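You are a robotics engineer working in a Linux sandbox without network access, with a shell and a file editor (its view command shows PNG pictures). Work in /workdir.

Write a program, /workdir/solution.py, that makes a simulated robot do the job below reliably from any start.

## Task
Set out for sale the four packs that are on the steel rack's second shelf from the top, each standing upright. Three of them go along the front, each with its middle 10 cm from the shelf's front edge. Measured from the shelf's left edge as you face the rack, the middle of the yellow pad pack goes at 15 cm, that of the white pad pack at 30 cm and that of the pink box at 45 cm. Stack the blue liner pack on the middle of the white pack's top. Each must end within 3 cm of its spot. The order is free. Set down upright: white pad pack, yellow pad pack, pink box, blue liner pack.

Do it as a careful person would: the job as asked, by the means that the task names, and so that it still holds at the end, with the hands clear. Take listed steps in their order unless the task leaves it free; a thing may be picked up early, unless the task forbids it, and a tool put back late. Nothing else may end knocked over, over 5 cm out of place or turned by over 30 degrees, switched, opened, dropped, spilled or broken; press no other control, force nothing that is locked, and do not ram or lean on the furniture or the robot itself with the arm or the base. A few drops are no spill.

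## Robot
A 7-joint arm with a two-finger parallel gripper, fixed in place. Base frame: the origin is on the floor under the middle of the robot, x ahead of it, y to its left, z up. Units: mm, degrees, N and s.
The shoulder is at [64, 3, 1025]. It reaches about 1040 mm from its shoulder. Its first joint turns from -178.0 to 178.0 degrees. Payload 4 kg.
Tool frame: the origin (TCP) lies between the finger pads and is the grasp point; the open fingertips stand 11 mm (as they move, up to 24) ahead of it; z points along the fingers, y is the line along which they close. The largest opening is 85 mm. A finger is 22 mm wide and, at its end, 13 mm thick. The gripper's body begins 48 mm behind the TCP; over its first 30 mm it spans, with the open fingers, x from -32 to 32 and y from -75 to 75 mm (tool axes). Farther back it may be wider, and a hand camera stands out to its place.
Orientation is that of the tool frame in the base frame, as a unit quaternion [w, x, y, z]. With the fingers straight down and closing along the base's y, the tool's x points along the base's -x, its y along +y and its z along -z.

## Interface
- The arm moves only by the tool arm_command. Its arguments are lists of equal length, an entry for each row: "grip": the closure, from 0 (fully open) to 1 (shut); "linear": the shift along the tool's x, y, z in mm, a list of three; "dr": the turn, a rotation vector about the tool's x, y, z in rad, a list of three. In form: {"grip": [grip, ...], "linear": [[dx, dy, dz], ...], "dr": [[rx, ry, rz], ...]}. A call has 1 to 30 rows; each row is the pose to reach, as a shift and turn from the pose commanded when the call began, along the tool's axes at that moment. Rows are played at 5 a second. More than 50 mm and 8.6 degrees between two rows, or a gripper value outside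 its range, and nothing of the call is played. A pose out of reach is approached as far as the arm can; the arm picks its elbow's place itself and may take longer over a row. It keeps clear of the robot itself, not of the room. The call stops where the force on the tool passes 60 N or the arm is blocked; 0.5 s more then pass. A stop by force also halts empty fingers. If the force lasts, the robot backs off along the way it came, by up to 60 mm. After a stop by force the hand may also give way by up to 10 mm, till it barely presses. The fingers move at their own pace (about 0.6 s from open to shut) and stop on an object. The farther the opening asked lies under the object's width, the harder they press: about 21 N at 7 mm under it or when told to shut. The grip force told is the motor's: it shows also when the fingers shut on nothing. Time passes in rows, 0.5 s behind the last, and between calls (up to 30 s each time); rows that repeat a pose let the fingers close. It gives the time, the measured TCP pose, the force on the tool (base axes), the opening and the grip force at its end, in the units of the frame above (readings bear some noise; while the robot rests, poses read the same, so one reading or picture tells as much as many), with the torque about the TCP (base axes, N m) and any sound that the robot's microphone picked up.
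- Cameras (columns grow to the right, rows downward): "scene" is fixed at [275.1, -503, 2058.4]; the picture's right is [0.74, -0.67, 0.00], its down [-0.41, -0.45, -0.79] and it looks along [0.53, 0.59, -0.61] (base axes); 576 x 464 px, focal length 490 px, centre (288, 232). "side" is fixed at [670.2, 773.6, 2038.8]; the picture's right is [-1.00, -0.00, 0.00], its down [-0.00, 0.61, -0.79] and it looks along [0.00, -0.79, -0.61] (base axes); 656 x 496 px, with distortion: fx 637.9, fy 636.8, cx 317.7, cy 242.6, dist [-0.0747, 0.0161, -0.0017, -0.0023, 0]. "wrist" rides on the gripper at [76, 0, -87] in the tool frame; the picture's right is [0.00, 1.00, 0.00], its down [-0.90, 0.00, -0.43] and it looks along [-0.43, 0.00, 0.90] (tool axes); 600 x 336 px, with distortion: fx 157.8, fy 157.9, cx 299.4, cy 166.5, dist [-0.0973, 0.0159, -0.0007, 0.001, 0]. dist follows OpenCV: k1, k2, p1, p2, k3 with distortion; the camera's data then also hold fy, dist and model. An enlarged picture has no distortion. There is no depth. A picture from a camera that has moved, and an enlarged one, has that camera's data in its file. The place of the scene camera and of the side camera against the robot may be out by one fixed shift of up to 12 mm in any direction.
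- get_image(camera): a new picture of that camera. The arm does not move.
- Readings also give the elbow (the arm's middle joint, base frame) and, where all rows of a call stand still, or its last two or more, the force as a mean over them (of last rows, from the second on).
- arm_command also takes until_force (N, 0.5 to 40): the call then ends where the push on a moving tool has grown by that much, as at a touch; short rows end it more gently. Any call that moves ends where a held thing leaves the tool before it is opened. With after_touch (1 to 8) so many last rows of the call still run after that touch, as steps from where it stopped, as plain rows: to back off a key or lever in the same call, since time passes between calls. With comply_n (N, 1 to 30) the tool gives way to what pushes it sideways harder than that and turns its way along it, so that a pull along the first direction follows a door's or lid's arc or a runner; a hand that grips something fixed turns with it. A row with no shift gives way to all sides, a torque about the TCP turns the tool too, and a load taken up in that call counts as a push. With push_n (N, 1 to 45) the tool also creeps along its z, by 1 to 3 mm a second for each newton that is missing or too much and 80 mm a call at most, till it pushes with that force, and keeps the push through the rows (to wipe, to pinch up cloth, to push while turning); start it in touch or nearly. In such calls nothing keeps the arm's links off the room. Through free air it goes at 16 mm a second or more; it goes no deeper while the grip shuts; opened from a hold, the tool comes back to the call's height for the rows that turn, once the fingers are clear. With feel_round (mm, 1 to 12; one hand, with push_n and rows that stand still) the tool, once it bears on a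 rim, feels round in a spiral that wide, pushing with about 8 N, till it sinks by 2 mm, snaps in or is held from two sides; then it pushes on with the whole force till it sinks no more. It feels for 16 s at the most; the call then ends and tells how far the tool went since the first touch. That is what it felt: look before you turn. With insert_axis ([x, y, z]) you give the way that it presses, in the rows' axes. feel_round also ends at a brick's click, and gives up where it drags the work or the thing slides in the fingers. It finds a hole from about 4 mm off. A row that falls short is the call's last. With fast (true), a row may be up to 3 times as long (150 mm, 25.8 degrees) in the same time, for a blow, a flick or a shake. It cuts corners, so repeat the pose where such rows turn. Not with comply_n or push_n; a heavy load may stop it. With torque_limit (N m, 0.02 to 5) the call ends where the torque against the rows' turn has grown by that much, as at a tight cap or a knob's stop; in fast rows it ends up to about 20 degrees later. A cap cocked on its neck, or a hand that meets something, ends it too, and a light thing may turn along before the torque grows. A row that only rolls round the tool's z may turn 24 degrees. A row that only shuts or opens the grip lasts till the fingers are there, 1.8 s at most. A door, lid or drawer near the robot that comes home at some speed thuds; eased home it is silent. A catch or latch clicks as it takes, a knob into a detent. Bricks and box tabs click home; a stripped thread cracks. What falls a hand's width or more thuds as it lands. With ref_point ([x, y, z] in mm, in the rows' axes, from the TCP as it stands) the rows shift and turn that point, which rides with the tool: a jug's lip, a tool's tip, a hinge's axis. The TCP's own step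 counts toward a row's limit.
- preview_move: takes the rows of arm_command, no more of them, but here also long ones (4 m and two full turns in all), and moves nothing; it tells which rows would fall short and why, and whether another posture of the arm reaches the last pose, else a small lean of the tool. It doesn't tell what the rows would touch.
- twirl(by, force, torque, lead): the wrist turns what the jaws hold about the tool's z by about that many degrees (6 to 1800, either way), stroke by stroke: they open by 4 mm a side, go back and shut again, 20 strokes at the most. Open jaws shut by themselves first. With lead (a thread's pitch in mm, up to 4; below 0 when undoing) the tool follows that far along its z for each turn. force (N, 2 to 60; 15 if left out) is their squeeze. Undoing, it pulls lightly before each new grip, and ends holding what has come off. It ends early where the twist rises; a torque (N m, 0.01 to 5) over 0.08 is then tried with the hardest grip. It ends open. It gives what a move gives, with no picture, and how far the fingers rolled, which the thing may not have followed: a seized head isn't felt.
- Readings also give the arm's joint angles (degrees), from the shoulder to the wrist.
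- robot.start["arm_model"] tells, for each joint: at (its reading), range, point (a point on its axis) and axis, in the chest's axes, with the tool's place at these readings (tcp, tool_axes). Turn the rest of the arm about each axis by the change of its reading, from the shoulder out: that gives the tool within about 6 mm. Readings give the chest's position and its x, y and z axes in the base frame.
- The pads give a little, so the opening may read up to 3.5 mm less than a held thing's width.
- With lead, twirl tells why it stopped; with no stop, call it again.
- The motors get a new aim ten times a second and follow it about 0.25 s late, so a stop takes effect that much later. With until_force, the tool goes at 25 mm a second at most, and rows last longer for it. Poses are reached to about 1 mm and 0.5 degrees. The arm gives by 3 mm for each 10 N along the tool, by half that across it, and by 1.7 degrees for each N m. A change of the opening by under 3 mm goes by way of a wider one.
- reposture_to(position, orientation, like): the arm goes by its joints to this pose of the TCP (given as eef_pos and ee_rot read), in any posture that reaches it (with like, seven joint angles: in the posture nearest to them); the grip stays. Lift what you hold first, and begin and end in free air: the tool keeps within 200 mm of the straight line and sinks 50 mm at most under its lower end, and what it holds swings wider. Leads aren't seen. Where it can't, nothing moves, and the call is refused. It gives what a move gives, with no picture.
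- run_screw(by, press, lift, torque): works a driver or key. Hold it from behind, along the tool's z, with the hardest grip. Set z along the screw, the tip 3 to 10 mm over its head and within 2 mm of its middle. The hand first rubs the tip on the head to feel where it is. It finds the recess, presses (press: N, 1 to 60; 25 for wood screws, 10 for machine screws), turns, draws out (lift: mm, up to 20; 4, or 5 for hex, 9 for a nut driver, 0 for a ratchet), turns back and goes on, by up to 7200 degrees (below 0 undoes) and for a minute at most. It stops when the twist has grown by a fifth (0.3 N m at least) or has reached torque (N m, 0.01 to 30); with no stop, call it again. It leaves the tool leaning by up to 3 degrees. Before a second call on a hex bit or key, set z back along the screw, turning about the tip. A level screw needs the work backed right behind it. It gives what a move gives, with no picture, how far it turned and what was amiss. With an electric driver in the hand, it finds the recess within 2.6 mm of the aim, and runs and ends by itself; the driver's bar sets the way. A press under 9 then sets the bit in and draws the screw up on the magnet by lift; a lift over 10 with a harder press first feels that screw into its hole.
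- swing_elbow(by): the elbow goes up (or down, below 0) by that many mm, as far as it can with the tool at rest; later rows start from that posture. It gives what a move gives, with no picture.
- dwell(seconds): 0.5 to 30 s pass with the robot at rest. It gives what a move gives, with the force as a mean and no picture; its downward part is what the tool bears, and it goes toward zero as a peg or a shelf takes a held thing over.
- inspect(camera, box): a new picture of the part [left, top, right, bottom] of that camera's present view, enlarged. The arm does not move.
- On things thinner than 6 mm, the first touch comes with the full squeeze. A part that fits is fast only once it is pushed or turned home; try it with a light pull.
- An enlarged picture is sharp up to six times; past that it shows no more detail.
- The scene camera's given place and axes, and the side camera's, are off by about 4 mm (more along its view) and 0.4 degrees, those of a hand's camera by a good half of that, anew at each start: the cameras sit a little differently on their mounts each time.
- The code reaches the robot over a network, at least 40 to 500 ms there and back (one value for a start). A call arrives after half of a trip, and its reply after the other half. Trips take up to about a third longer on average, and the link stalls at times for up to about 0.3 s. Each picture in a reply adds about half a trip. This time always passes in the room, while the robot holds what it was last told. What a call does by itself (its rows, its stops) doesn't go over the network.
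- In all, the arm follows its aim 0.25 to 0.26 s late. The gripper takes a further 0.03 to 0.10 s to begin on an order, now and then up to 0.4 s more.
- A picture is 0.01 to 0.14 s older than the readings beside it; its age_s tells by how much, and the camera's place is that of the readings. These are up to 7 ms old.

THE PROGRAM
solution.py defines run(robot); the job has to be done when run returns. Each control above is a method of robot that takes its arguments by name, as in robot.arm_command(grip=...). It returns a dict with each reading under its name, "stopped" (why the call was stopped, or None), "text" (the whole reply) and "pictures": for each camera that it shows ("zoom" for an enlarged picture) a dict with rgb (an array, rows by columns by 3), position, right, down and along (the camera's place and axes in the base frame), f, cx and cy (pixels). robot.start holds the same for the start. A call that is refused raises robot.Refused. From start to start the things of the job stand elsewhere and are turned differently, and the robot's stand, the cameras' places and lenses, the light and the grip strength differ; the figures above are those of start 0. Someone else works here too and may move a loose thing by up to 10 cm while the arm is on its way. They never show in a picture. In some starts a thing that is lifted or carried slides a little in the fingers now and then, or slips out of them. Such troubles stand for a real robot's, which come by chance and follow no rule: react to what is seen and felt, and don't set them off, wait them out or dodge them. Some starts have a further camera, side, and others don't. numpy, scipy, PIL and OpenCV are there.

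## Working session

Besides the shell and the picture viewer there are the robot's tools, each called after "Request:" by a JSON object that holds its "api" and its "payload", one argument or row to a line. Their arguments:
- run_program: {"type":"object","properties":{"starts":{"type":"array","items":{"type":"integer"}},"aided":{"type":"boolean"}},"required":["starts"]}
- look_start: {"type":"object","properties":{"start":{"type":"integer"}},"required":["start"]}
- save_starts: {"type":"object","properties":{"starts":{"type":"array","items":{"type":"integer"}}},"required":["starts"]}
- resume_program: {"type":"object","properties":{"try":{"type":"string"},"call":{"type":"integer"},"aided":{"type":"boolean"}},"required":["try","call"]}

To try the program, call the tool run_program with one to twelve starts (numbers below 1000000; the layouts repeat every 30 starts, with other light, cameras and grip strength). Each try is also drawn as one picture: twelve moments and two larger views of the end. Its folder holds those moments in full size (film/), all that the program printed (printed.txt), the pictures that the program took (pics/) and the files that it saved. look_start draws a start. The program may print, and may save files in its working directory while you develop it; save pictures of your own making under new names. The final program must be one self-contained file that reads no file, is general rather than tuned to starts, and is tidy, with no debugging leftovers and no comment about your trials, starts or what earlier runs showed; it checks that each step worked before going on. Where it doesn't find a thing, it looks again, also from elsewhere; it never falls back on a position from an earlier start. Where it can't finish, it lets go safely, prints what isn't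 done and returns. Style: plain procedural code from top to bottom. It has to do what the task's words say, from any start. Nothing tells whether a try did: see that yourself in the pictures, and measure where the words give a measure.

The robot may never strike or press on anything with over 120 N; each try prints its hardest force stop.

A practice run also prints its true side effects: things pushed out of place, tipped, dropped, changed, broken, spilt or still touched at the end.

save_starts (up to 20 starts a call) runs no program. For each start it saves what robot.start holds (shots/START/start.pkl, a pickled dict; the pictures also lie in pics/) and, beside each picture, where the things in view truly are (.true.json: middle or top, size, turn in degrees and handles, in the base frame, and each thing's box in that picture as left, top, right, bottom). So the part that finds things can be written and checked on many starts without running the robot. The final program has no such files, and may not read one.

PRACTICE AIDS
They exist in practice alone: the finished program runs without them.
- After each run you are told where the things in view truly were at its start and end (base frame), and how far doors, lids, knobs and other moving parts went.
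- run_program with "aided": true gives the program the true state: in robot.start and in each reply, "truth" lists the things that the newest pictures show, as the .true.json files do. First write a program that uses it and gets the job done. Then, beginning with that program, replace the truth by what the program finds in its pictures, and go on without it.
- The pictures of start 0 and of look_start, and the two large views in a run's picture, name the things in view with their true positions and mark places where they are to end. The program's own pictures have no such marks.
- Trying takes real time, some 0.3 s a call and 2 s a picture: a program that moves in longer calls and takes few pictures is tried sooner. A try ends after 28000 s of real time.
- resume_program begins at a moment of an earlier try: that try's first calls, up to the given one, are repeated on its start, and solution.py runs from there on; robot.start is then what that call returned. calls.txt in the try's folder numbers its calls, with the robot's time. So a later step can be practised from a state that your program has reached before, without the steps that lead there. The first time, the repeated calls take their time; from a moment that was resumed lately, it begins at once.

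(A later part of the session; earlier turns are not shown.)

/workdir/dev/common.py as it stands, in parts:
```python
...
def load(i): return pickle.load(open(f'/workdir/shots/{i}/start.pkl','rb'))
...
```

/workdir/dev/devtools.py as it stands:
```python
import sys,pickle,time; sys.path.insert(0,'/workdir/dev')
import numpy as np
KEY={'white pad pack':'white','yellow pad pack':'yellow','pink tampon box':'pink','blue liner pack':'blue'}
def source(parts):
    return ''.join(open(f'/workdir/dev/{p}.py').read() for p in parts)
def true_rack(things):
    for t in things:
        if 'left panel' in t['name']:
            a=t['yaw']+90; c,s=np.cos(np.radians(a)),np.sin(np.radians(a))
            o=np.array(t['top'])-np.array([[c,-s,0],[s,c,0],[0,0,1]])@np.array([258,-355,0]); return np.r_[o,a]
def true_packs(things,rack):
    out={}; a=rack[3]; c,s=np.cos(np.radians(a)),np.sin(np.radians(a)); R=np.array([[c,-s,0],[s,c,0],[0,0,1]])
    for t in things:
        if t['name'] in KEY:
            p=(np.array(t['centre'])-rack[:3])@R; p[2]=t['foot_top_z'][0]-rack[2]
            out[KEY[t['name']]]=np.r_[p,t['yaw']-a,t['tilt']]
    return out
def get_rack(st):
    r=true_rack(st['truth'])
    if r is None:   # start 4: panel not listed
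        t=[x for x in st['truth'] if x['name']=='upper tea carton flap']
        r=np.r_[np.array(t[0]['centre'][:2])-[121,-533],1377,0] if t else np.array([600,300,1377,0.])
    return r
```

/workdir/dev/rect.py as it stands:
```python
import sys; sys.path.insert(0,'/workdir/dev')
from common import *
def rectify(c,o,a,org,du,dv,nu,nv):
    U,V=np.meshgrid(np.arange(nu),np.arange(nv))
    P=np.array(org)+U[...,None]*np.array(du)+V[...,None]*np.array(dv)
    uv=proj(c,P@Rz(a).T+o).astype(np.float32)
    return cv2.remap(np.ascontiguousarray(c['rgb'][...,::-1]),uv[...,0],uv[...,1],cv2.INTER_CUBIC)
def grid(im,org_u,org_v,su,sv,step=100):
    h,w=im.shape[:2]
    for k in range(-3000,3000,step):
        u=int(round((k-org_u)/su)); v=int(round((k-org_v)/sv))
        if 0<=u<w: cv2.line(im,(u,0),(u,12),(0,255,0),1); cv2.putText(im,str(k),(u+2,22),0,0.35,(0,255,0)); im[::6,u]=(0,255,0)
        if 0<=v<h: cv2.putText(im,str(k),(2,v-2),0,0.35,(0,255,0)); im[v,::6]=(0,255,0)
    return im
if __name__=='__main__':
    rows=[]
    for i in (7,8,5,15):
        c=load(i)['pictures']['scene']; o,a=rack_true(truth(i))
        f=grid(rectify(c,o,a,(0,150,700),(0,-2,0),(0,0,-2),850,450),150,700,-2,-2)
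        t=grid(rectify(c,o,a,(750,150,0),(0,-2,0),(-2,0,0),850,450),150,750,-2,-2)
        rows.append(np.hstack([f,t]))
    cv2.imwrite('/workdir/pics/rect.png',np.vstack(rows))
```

Request:
{"api": "run_program", "payload": {
  "starts": [0,2,3,5,7,8,9,10,12,14,16,18],
  "aided": true
}}

```text
start 0: the program ran to its end; ended at 28 s after 16 calls; force stops 0; side effects: none; picture: runs/007_start0/film.png
truly, at the start (base frame, mm): white pad pack middle [751.0, 280.0, 1424.0], turned 0.0 degrees; third shelf's left panel top [858.0, 45.0, 1377.0], turned -90.0 degrees; yellow pad pack middle [703.0, -68.0, 1431.0], turned 0.0 degrees; pink tampon box middle [675.0, -170.0, 1427.0], turned 51.0 degrees; blue liner pack middle [869.0, -120.0, 1418.0], turned -20.0 degrees; upper tea carton flap middle [721.0, -133.0, 929.0], turned to 41.9 degrees (shut 0.0, open 140.0)
truly, at the end (base frame, mm): white pad pack middle [751.0, 280.0, 1424.0], turned 0.0 degrees; third shelf's left panel top [858.0, 45.0, 1377.0], turned -90.0 degrees; yellow pad pack middle [703.0, -68.0, 1431.0], turned 0.0 degrees; pink tampon box middle [675.0, -170.0, 1427.0], turned 51.0 degrees; blue liner pack middle [869.0, -120.0, 1418.0], turned -20.0 degrees
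truly, parts that move: upper tea carton flap turns from 0 (shut) to 140 (open) degrees: 41.9 at the start, 41.9 to 41.9 on the way, 41.9 at the end
[ -90. -400.  175.    0.   22.] [ 3. -8.  2. 52.  0. 68. -0.] [  3. -19.  -3.] 12.0
[ -56. -150.  175.   10.   22.] [ 29.  11. -26.  33.  45.  78. -27.] [-40.  44.  -3.] 16.7
[ -90. -580.  175.    0.   22.] [-23.   3.  29.  42. -49.  82.  33.] [-49. -77. -11.] 22.8
[  79. -520.  175.    0.   15.] [ -8.  13.  22.  39. -35.  59.  23.] [-12. -55.  -2.] 26.9

start 2: the program ran to its end; ended at 22 s after 17 calls; force stops 0; side effects: none; picture: runs/007_start2/film.png
truly, at the start (base frame, mm): white pad pack middle [517.0, 182.0, 1424.0], turned 45.0 degrees; third shelf's left panel top [717.0, 144.0, 1377.0], turned -45.0 degrees; yellow pad pack middle [648.0, -45.0, 1431.0], turned 45.0 degrees; pink tampon box middle [782.0, -181.0, 1427.0], turned 69.0 degrees; blue liner pack middle [856.0, -16.0, 1418.0], turned -2.0 degrees; black night pad pack middle [648.0, 194.0, 933.0], turned -29.0 degrees; bagged cloth pack middle [651.0, 215.0, 912.0], turned -16.0 degrees; black night pad pack middle [726.0, 143.0, 938.0], turned -36.0 degrees; blue tissue multipack middle [648.0, 207.0, 861.0], turned -43.0 degrees; upper tea carton flap middle [746.0, -80.0, 929.0], turned to 41.9 degrees (shut 0.0, open 140.0)
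truly, at the end (base frame, mm): white pad pack middle [517.0, 182.0, 1424.0], turned 45.0 degrees; third shelf's left panel top [717.0, 144.0, 1377.0], turned -45.0 degrees; yellow pad pack middle [648.0, -45.0, 1431.0], turned 45.0 degrees; pink tampon box middle [782.0, -181.0, 1427.0], turned 69.0 degrees; blue liner pack middle [856.0, -16.0, 1418.0], turned -2.0 degrees; small green-edged price ticket middle [938.0, 254.0, 1380.0]
truly, parts that move: upper tea carton flap turns from 0 (shut) to 140 (open) degrees: 41.9 at the start, 41.9 to 41.9 on the way, 41.9 at the end
[ -80. -342.  175.  -20.   22.] [ 73. -21.  70.  42. -11.  84.  27.] [ 3. 33. 10.] 11.3
[ -67. -187.  175.    0.   22.] [ 61. -24.  46.  49. -17.  89.  28.] [-7. 67. 17.] 14.2
[ -67. -495.  175.  -30.   15.] [ 98. -27.  91.  36.  -1.  70.  28.] [ 2. 39. 17.] 18.1
[  93. -457.  175.  -40.   15.] [124. -16. 110.  44.  15.  54.   3.] [-3. 28.  6.] 21.2

start 3: the program ran to its end; ended at 22 s after 14 calls; force stops 0; side effects: none; picture: runs/007_start3/film.png
truly, at the start (base frame, mm): white pad pack middle [772.0, 171.0, 1424.0], turned 0.0 degrees; third shelf's left panel top [858.0, -55.0, 1377.0], turned -90.0 degrees; yellow pad pack middle [725.0, -140.0, 1431.0], turned 0.0 degrees; pink tampon box middle [714.0, -281.0, 1427.0], turned 13.0 degrees; blue liner pack middle [875.0, -220.0, 1418.0], turned -20.0 degrees
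truly, at the end (base frame, mm): white pad pack middle [772.0, 171.0, 1424.0], turned 0.0 degrees; third shelf's left panel top [858.0, -55.0, 1377.0], turned -90.0 degrees; yellow pad pack middle [725.0, -140.0, 1431.0], turned 0.0 degrees; pink tampon box middle [714.0, -281.0, 1427.0], turned 13.0 degrees; blue liner pack middle [875.0, -220.0, 1418.0], turned -20.0 degrees
[ -90. -400.  175.    0.   22.] [ -8.  -5.  19.  49. -26.  72.  21.] [-15. -63.  -6.] 12.4
[ -38. -129.  175.    0.   22.] [ 23.  10. -25.  34.  46.  79. -28.] [-39.  38.   1.] 15.3
[ -87. -550.  175.  -10.   22.] [-30.   6.  26.  39. -45.  79.  29.] [-52. -78. -13.] 19.3
[  85. -520.  175.    0.    8.] [-25.  16.  18.  42. -56.  55.  41.] [-30. -68.  -8.] 21.6

start 5: the program ran to its end; ended at 21 s after 16 calls; force stops 0; side effects: none; picture: runs/007_start5/film.png
truly, at the start (base frame, mm): white pad pack middle [559.0, 140.0, 1424.0], turned 0.0 degrees; third shelf's left panel top [658.0, -5.0, 1377.0], turned -90.0 degrees; yellow pad pack middle [498.0, -91.0, 1431.0], turned 0.0 degrees; pink tampon box middle [513.0, -295.0, 1427.0], turned 166.0 degrees; blue liner pack middle [634.0, -186.0, 1418.0], turned 64.0 degrees; black night pad pack middle [645.0, 79.0, 933.0], turned -74.0 degrees; bagged cloth pack middle [662.0, 92.0, 912.0], turned -61.0 degrees; black night pad pack middle [664.0, -12.0, 938.0], turned -81.0 degrees; blue tissue multipack middle [654.0, 88.0, 861.0], turned -88.0 degrees; upper tea carton flap middle [521.0, -183.0, 929.0], turned to 41.9 degrees (shut 0.0, open 140.0); barley tea drink box middle [591.0, -129.0, 882.0], turned -90.0 degrees; black night pad pack middle [695.0, -55.0, 941.0], turned -95.0 degrees
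truly, at the end (base frame, mm): white pad pack middle [559.0, 140.0, 1424.0], turned 0.0 degrees; third shelf's left panel top [658.0, -5.0, 1377.0], turned -90.0 degrees; yellow pad pack middle [498.0, -91.0, 1431.0], turned 0.0 degrees; pink tampon box middle [513.0, -295.0, 1427.0], turned 166.0 degrees; blue liner pack middle [634.0, -186.0, 1418.0], turned 64.0 degrees
truly, parts that move: upper tea carton flap turns from 0 (shut) to 140 (open) degrees: 41.9 at the start, 41.9 to 41.9 on the way, 41.9 at the end
[ -90. -400.  175.    0.   22.] [ 10. -28.  10.  58.   3.  82.   3.] [ -1. -11.  -1.] 12.6
[ -11. -319.  175.   40.   22.] [ 55. -22.  46.  50. -19.  86.  27.] [-3. 49. 11.] 15.4
[ -90. -580.  175.    0.   22.] [ 33. -27.  49.  45.  -3.  88.  24.] [ 6. 22.  9.] 18.6
[  44. -536.  175.    0.   22.] [ 43. -17.  57.  48.  -6.  76.  20.] [-2. -3. -1.] 20.6

start 7: the program ran to its end; ended at 25 s after 17 calls; force stops 0; side effects: none; picture: runs/007_start7/film.png
truly, at the start (base frame, mm): white pad pack middle [511.0, 167.0, 1424.0], turned 0.0 degrees; third shelf's left panel top [658.0, -55.0, 1377.0], turned -90.0 degrees; yellow pad pack middle [485.0, -151.0, 1431.0], turned 0.0 degrees; pink tampon box middle [485.0, -316.0, 1427.0], turned 84.0 degrees; blue liner pack middle [654.0, -241.0, 1418.0], turned -161.0 degrees; black night pad pack middle [645.0, 29.0, 933.0], turned -74.0 degrees; bagged cloth pack middle [662.0, 42.0, 912.0], turned -61.0 degrees; black night pad pack middle [664.0, -62.0, 938.0], turned -81.0 degrees; blue tissue multipack middle [654.0, 38.0, 861.0], turned -88.0 degrees; upper tea carton flap middle [521.0, -233.0, 929.0], turned to 41.9 degrees (shut 0.0, open 140.0)
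truly, at the end (base frame, mm): white pad pack middle [511.0, 167.0, 1424.0], turned 0.0 degrees; third shelf's left panel top [658.0, -55.0, 1377.0], turned -90.0 degrees; yellow pad pack middle [485.0, -151.0, 1431.0], turned 0.0 degrees; pink tampon box middle [485.0, -316.0, 1427.0], turned 84.0 degrees; blue liner pack middle [654.0, -241.0, 1418.0], turned -161.0 degrees
truly, parts that move: upper tea carton flap turns from 0 (shut) to 140 (open) degrees: 41.9 at the start, 41.9 to 41.9 on the way, 41.9 at the end
[ -90. -400.  175.    0.   22.] [ 12. -28.  20.  56.  -2.  83.  11.] [ 1. -9. -2.] 13.3
[ -59. -242.  175.   40.   22.] [ 43. -24.  32.  55. -19.  85.  24.] [-5. 49. 11.] 16.0
[ -50. -471.  175.  -40.   22.] [  6. -18.  -1.  57.  43.  84. -28.] [  4. -14.  -0.] 21.5
[  64. -541.  175.    0.   22.] [ 70. -23.  70.  39.  10.  80.  18.] [ 3. 36. 12.] 24.4

start 8: the program ran to its end; ended at 28 s after 16 calls; force stops 0; side effects: none; picture: runs/007_start8/film.png
truly, at the start (base frame, mm): white pad pack middle [745.0, -168.0, 1424.0], turned -45.0 degrees; third shelf's left panel top [639.0, -434.0, 1377.0], turned -135.0 degrees; yellow pad pack middle [470.0, -375.0, 1431.0], turned -45.0 degrees; pink tampon box middle [349.0, -554.0, 1427.0], turned -78.0 degrees; blue liner pack middle [498.0, -597.0, 1418.0], turned 166.0 degrees
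truly, at the end (base frame, mm): white pad pack middle [745.0, -168.0, 1424.0], turned -45.0 degrees; third shelf's left panel top [639.0, -434.0, 1377.0], turned -135.0 degrees; yellow pad pack middle [470.0, -375.0, 1431.0], turned -45.0 degrees; pink tampon box middle [349.0, -554.0, 1427.0], turned -78.0 degrees; blue liner pack middle [498.0, -597.0, 1418.0], turned 166.0 degrees
[ -90. -400.  175.    0.   22.] [  6. -15.   6.  56.  43.  81. -27.] [  5. -22.  -2.] 15.2
[ -55. -150.  175.   20.   22.] [ 12.   4.  -0.  41.  35.  75. -26.] [ 1.  5. -1.] 18.8
[ -80. -522.  175.  -20.   22.] [ -1. -14.  12.  56.  49.  83. -31.] [ -0. -42.  -1.] 23.3
[  84. -570.  175.    0.   22.] [ 63. -15.  98.  38.  16.  70.   5.] [ -8. -27. -11.] 26.9

start 9: the program ran to its end; ended at 22 s after 16 calls; force stops 0; side effects: none; picture: runs/007_start9/film.png
truly, at the start (base frame, mm): white pad pack middle [571.0, -248.0, 1424.0], turned -45.0 degrees; third shelf's left panel top [497.0, -505.0, 1377.0], turned -135.0 degrees; yellow pad pack middle [309.0, -432.0, 1431.0], turned -45.0 degrees; pink tampon box middle [249.0, -532.0, 1427.0], turned -59.0 degrees; blue liner pack middle [367.0, -627.0, 1418.0], turned 132.0 degrees
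truly, at the end (base frame, mm): white pad pack middle [571.0, -248.0, 1424.0], turned -45.0 degrees; third shelf's left panel top [497.0, -505.0, 1377.0], turned -135.0 degrees; yellow pad pack middle [309.0, -432.0, 1431.0], turned -45.0 degrees; pink tampon box middle [249.0, -532.0, 1427.0], turned -59.0 degrees; blue liner pack middle [367.0, -627.0, 1418.0], turned 132.0 degrees
[ -80. -342.  175.  -20.   22.] [  4. -16.   0.  57.  60.  93. -38.] [  1. -18.  -1.] 13.6
[ -79. -150.  175.   10.   22.] [ 13. -13.  -4.  55.  47.  84. -33.] [-5.  9. -1.] 16.0
[ -50. -471.  175.  -40.   15.] [ -3. -16.  13.  66.  68.  83. -45.] [ -4. -54.  -7.] 19.4
[  73. -475.  175.  -20.   22.] [ 23.  -7.  69.  47.  22.  68. -10.] [-35. -70. -17.] 21.7

start 10: the program ran to its end; ended at 20 s after 16 calls; force stops 0; side effects: none; picture: runs/007_start10/film.png
truly, at the start (base frame, mm): white pad pack middle [507.0, 9.0, 1424.0], turned 0.0 degrees; third shelf's left panel top [658.0, -155.0, 1377.0], turned -90.0 degrees; yellow pad pack middle [509.0, -230.0, 1431.0], turned 0.0 degrees; pink tampon box middle [523.0, -438.0, 1427.0], turned 127.0 degrees; blue liner pack middle [660.0, -345.0, 1418.0], turned -18.0 degrees; black night pad pack middle [645.0, -71.0, 933.0], turned -74.0 degrees; upper tea carton flap middle [521.0, -333.0, 929.0], turned to 41.9 degrees (shut 0.0, open 140.0); black night pad pack middle [664.0, -162.0, 938.0], turned -81.0 degrees; bagged cloth pack middle [662.0, -58.0, 912.0], turned -61.0 degrees; black night pad pack middle [695.0, -205.0, 941.0], turned -95.0 degrees; blue tissue multipack middle [654.0, -62.0, 861.0], turned -88.0 degrees; lower tea carton flap middle [521.0, -333.0, 821.0], turned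 to 86.0 degrees (shut 0.0, open 86.0)
truly, at the end (base frame, mm): white pad pack middle [507.0, 9.0, 1424.0], turned 0.0 degrees; third shelf's left panel top [658.0, -155.0, 1377.0], turned -90.0 degrees; yellow pad pack middle [509.0, -230.0, 1431.0], turned 0.0 degrees; pink tampon box middle [523.0, -438.0, 1427.0], turned 127.0 degrees; blue liner pack middle [660.0, -345.0, 1418.0], turned -18.0 degrees
truly, parts that move: upper tea carton flap turns from 0 (shut) to 140 (open) degrees: 41.9 at the start, 41.9 to 41.9 on the way, 41.9 at the end; lower tea carton flap turns from 0 (shut) to 86 (open) degrees: 86 at the start, 86 to 86 on the way, 86 at the end
[ -90. -400.  175.    0.   22.] [ 24. -26.  45.  49.  -9.  87.  24.] [4. 5. 2.] 11.8
[-103. -191.  175.    0.   22.] [ -4. -29.  -1.  58.  -3.  83.   1.] [  9. -56.   1.] 14.3
[ -29. -450.  175.  -50.   22.] [ -3. -12.   6.  55.  40.  78. -27.] [  1. -37.   2.] 17.4
[  80. -487.  175.  -20.   22.] [ 12.   2.  70.  45. -38.  74.  26.] [-57. -91. -11.] 20.2

start 12: the program ran to its end; ended at 21 s after 16 calls; force stops 0; side effects: none; picture: runs/007_start12/film.png
truly, at the start (base frame, mm): white pad pack middle [718.0, 174.0, 1424.0], turned 0.0 degrees; third shelf's left panel top [858.0, 45.0, 1377.0], turned -90.0 degrees; yellow pad pack middle [711.0, -42.0, 1431.0], turned 0.0 degrees; pink tampon box middle [706.0, -165.0, 1427.0], turned -88.0 degrees; blue liner pack middle [853.0, -146.0, 1418.0], turned -68.0 degrees; upper tea carton flap middle [721.0, -133.0, 929.0], turned to 41.9 degrees (shut 0.0, open 140.0)
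truly, at the end (base frame, mm): white pad pack middle [718.0, 174.0, 1424.0], turned 0.0 degrees; third shelf's left panel top [858.0, 45.0, 1377.0], turned -90.0 degrees; yellow pad pack middle [711.0, -42.0, 1431.0], turned 0.0 degrees; pink tampon box middle [706.0, -165.0, 1427.0], turned -88.0 degrees; blue liner pack middle [853.0, -146.0, 1418.0], turned -68.0 degrees
truly, parts that move: upper tea carton flap turns from 0 (shut) to 140 (open) degrees: 41.9 at the start, 41.9 to 41.9 on the way, 41.9 at the end
[ -90. -400.  175.    0.   22.] [ 2. -8.  2. 52.  0. 68.  0.] [  2. -21.   2.] 12.1
[ -89. -256.  175.   10.   22.] [  8.  -4. -18.  49.  16.  68. -13.] [-7. 22.  0.] 14.3
[ -90. -580.  175.    0.   22.] [-10.   2.  42.  44. -48.  81.  34.] [-47. -84. -11.] 17.7
[  63. -546.  175.    0.   15.] [ -4.  13.  36.  40. -47.  62.  29.] [-26. -74.  -3.] 20.8

start 14: the program ran to its end; ended at 23 s after 16 calls; force stops 0; side effects: none; picture: runs/007_start14/film.png
truly, at the start (base frame, mm): white pad pack middle [625.0, 400.0, 1424.0], turned 0.0 degrees; third shelf's left panel top [708.0, 95.0, 1377.0], turned -90.0 degrees; yellow pad pack middle [568.0, 10.0, 1431.0], turned 0.0 degrees; pink tampon box middle [548.0, -155.0, 1427.0], turned 105.0 degrees; blue liner pack middle [727.0, -57.0, 1418.0], turned -1.0 degrees; black night pad pack middle [695.0, 179.0, 933.0], turned -74.0 degrees; bagged cloth pack middle [712.0, 192.0, 912.0], turned -61.0 degrees; blue tissue multipack middle [704.0, 188.0, 861.0], turned -88.0 degrees; black night pad pack middle [714.0, 88.0, 938.0], turned -81.0 degrees
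truly, at the end (base frame, mm): white pad pack middle [625.0, 400.0, 1424.0], turned 0.0 degrees; third shelf's left panel top [708.0, 95.0, 1377.0], turned -90.0 degrees; yellow pad pack middle [568.0, 10.0, 1431.0], turned 0.0 degrees; pink tampon box middle [548.0, -155.0, 1427.0], turned 105.0 degrees; blue liner pack middle [727.0, -57.0, 1418.0], turned -1.0 degrees; small green-edged price ticket middle [943.0, 16.0, 1380.0]
[ -67. -485.  175.   30.   22.] [ 28. -15.  53.  49. -41.  93.  38.] [-12. -29.  -7.] 10.9
[  26. -180.  175.   50.   22.] [ 31.   1.  19.  44. -37.  75.  27.] [ 4.  2. -0.] 14.7
[ -90. -580.  175.    0.   22.] [ 15. -23.  30.  55.  -8.  80.  17.] [ -1. -19.  -3.] 19.0
[  87. -507.  175.    0.   22.] [ 15.  -4.  27.  48. -11.  69.  10.] [ -5. -33.  -3.] 21.9

start 16: the program ran to its end; ended at 24 s after 15 calls; force stops 0; side effects: none; picture: runs/007_start16/film.png
truly, at the start (base frame, mm): white pad pack middle [658.0, 59.0, 1424.0], turned 0.0 degrees; third shelf's left panel top [758.0, -155.0, 1377.0], turned -90.0 degrees; yellow pad pack middle [585.0, -240.0, 1431.0], turned 0.0 degrees; pink tampon box middle [646.0, -440.0, 1427.0], turned 33.0 degrees; blue liner pack middle [758.0, -301.0, 1418.0], turned 151.0 degrees; upper tea carton flap middle [621.0, -333.0, 929.0], turned to 41.9 degrees (shut 0.0, open 140.0); lower tea carton flap middle [621.0, -333.0, 821.0], turned to 86.0 degrees (shut 0.0, open 86.0); barley tea drink box middle [691.0, -389.0, 882.0], turned -90.0 degrees; navy night pad pack middle [665.0, -477.0, 900.0], turned -92.0 degrees; white cotton pad box middle [665.0, -463.0, 852.0], turned -92.0 degrees; light blue label wet wipe pack middle [574.0, -606.0, 876.0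], turned -6.0 degrees; black night pad pack middle [764.0, -162.0, 938.0], turned -81.0 degrees
truly, at the end (base frame, mm): white pad pack middle [658.0, 59.0, 1424.0], turned 0.0 degrees; third shelf's left panel top [758.0, -155.0, 1377.0], turned -90.0 degrees; yellow pad pack middle [585.0, -240.0, 1431.0], turned 0.0 degrees; pink tampon box middle [646.0, -440.0, 1427.0], turned 33.0 degrees; blue liner pack middle [758.0, -301.0, 1418.0], turned 151.0 degrees
truly, parts that move: upper tea carton flap turns from 0 (shut) to 140 (open) degrees: 41.9 at the start, 41.9 to 41.9 on the way, 41.9 at the end; lower tea carton flap turns from 0 (shut) to 86 (open) degrees: 86 at the start, 86 to 86 on the way, 86 at the end
[ -90. -400.  175.    0.   22.] [ 36. -18.  56.  48. -11.  80.  24.] [-6. -8. -2.] 12.3
[ -49. -171.  175.   10.   22.] [ 19. -15.  12.  56.  -2.  71.   4.] [2. 3. 0.] 15.8
[ -80. -522.  175.  -20.   22.] [ 43. -11.  83.  44. -14.  74.  22.] [-25. -47. -13.] 20.0
[  71. -471.  175.  -10.   15.] [ 84. -15. 101.  46.  -4.  57.  18.] [ -1. -12.  -2.] 23.1

start 18: the program ran to its end; ended at 42 s after 17 calls; force stops 0; side effects: none; picture: runs/007_start18/film.png
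truly, at the start (base frame, mm): white pad pack middle [562.0, 54.0, 1424.0], turned 0.0 degrees; third shelf's left panel top [658.0, -155.0, 1377.0], turned -90.0 degrees; yellow pad pack middle [495.0, -249.0, 1431.0], turned 0.0 degrees; pink tampon box middle [516.0, -438.0, 1427.0], turned -72.0 degrees; blue liner pack middle [658.0, -315.0, 1418.0], turned 73.0 degrees
truly, at the end (base frame, mm): white pad pack middle [562.0, 54.0, 1424.0], turned 0.0 degrees; third shelf's left panel top [658.0, -155.0, 1377.0], turned -90.0 degrees; yellow pad pack middle [495.0, -249.0, 1431.0], turned 0.0 degrees; pink tampon box middle [516.0, -438.0, 1427.0], turned -72.0 degrees; blue liner pack middle [658.0, -315.0, 1418.0], turned 73.0 degrees
[ -90. -400.  175.    0.   22.] [ 23. -26.  44.  49.  -9.  87.  24.] [ 3. -0.  2.] 27.1
[ -25. -231.  175.   30.   22.] [ 43. -22.  45.  50. -20.  86.  28.] [ 2. 30.  8.] 30.9
[ -29. -450.  175.  -50.   22.] [-11. -11.   1.  54.  35.  77. -25.] [ -5. -52.  -1.] 36.3
[  71. -485.  175.  -10.   22.] [-13.   9.  73.  40. -71.  91.  38.] [-106.  -87.  -11.] 41.0
```

```bash
cd /workdir; python3 -c "
import pickle,cv2,numpy as np
ims=[]
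for i in [0, 2, 3, 5, 7, 8, 9, 10, 12, 14, 16, 18]:
    L=pickle.load(open(f'runs/007_start{i}/log.pkl','rb'))['log']
    p=L[3]['pic']; im=np.zeros((336,600,3),np.uint8); r=p['rgb'][:336,:600,::-1]; im[:r.shape[0],:r.shape[1]]=r
    cv2.putText(im,f'{i} f={p[\"f\"]}',(5,20),0,0.6,(0,255,0),1); ims.append(im)
cv2.imwrite('pics/m3.png',np.vstack([np.hstack(ims[i*3:i*3+3]) for i in range(4)]))
"
```

```text
(no output)
```

View /workdir/pics/m3.png

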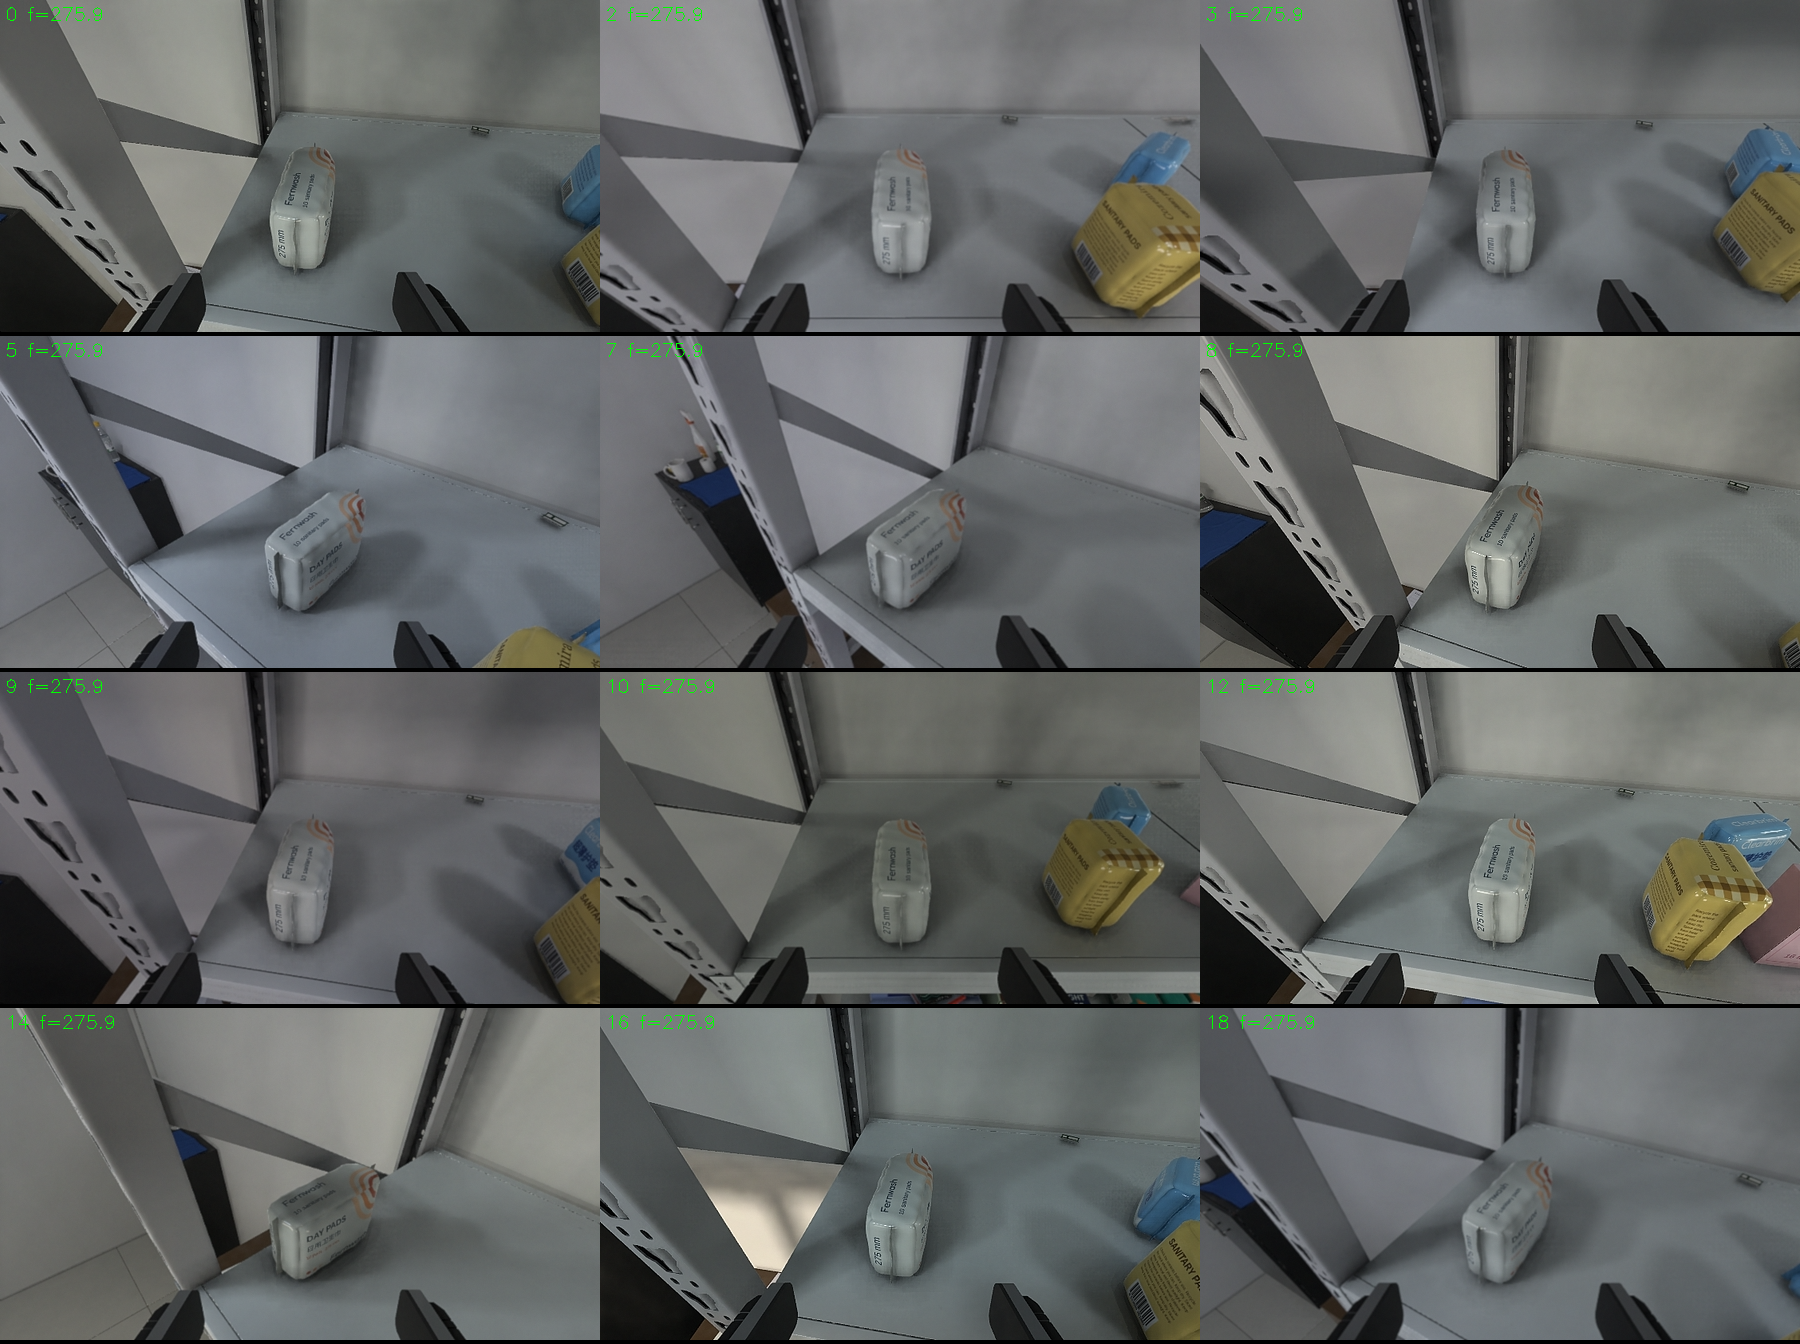

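```bash
cd /workdir; python3 -c "
import pickle,cv2,numpy as np
ims=[]
for i in [2,5,10,14,16,18]:
    L=pickle.load(open(f'runs/007_start{i}/log.pkl','rb'))['log']
    rgb=L[3]['pic']['rgb'][100:310,180:480].astype(np.float32)+4
    l=np.log(cv2.GaussianBlur(rgb,(0,0),1.2))
    a=l[...,0]-l[...,1]; b=(l[...,0]+l[...,1])/2-l[...,2]
    g=cv2.GaussianBlur(np.log(rgb.mean(2)),(0,0),0.8)
    m=np.hypot(cv2.Sobel(g,cv2.CV_32F,1,0),cv2.Sobel(g,cv2.CV_32F,0,1))/8
    d=np.abs(g-cv2.GaussianBlur(g,(0,0),1.6))
    def show(x): return cv2.cvtColor(np.clip(x,0,255).astype(np.uint8),8)
    ims.append(np.hstack([cv2.convertScaleAbs(rgb[...,::-1],alpha=1.4),show(128+(a-np.median(a))*2000),show(128+(b-np.median(b))*2000),show(m*6000),show(d*12000)]))
cv2.imwrite('pics/m3.png',np.vstack(ims))
"
```

```text
(no output)
```

View /workdir/pics/m3.png

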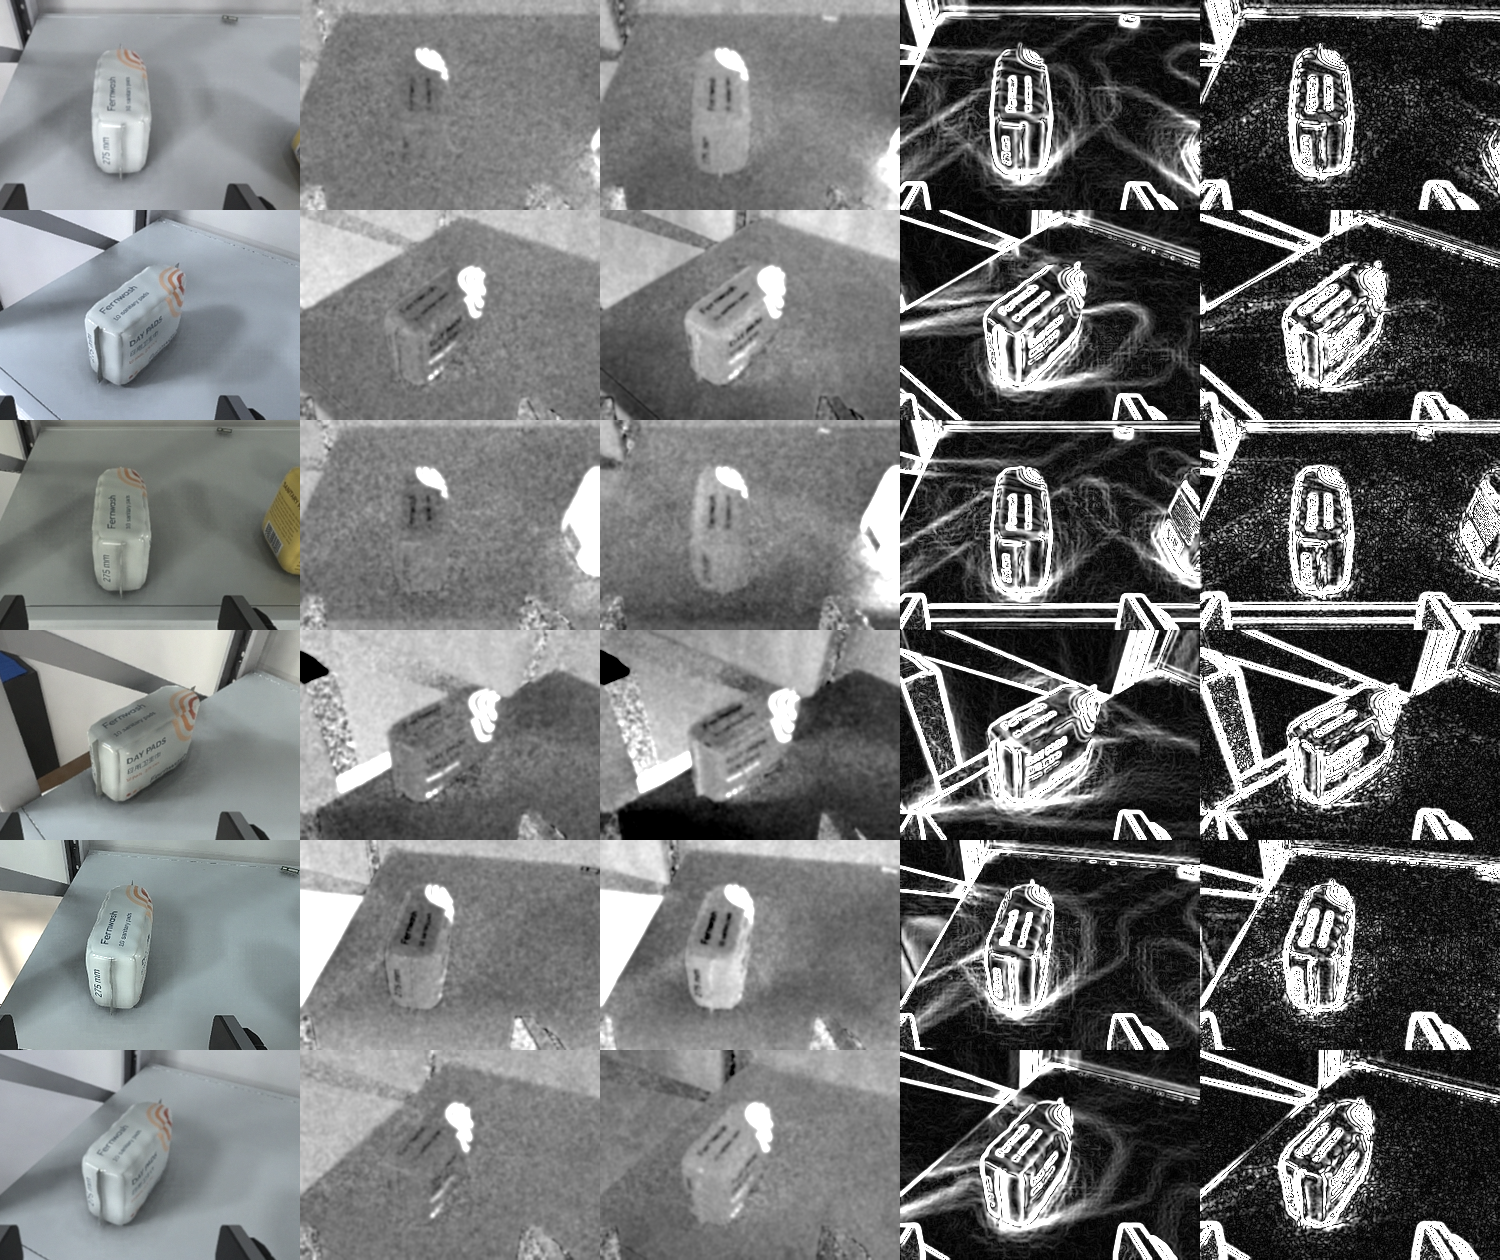

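```bash
cd /workdir/dev; cat > t_prof.py <<'E'
from devtools import *
from common import *
from rect import rectify,grid
rows=[]
for i in (0,12,16,5):
    D=pickle.load(open(f'../runs/007_start{i}/log.pkl','rb')); o=D['rack'][:3]; a=np.radians(D['rack'][3]); L=D['log']
    t1=grid(rectify(L[2]['pic'],o,a,(120,90,0),(0,-.5,0),(-.5,0,0),480,400),90,120,-.5,-.5,50)
    t2=grid(rectify(L[4]['pic'],o,a,(120,-600,0),(0,-.5,0),(-.5,0,0),400,400),-600,120,-.5,-.5,50)
    t3=grid(rectify(L[2]['pic'],o,a,(0,90,100),(0,-.5,0),(0,0,-.5),360,400),90,100,-.5,-.5,50)
    t4=grid(rectify(L[2]['pic'],o,a,(-60,5,400),(1,0,0),(0,0,-1.1),620,400),-60,400,1,-1.1,50)
    rows.append(np.hstack([t1,t2,t3,t4]))
cv2.imwrite('../pics/m3.png',cv2.convertScaleAbs(np.vstack(rows),alpha=1.3))
E
python3 t_prof.py
```

```text
(no output)
```

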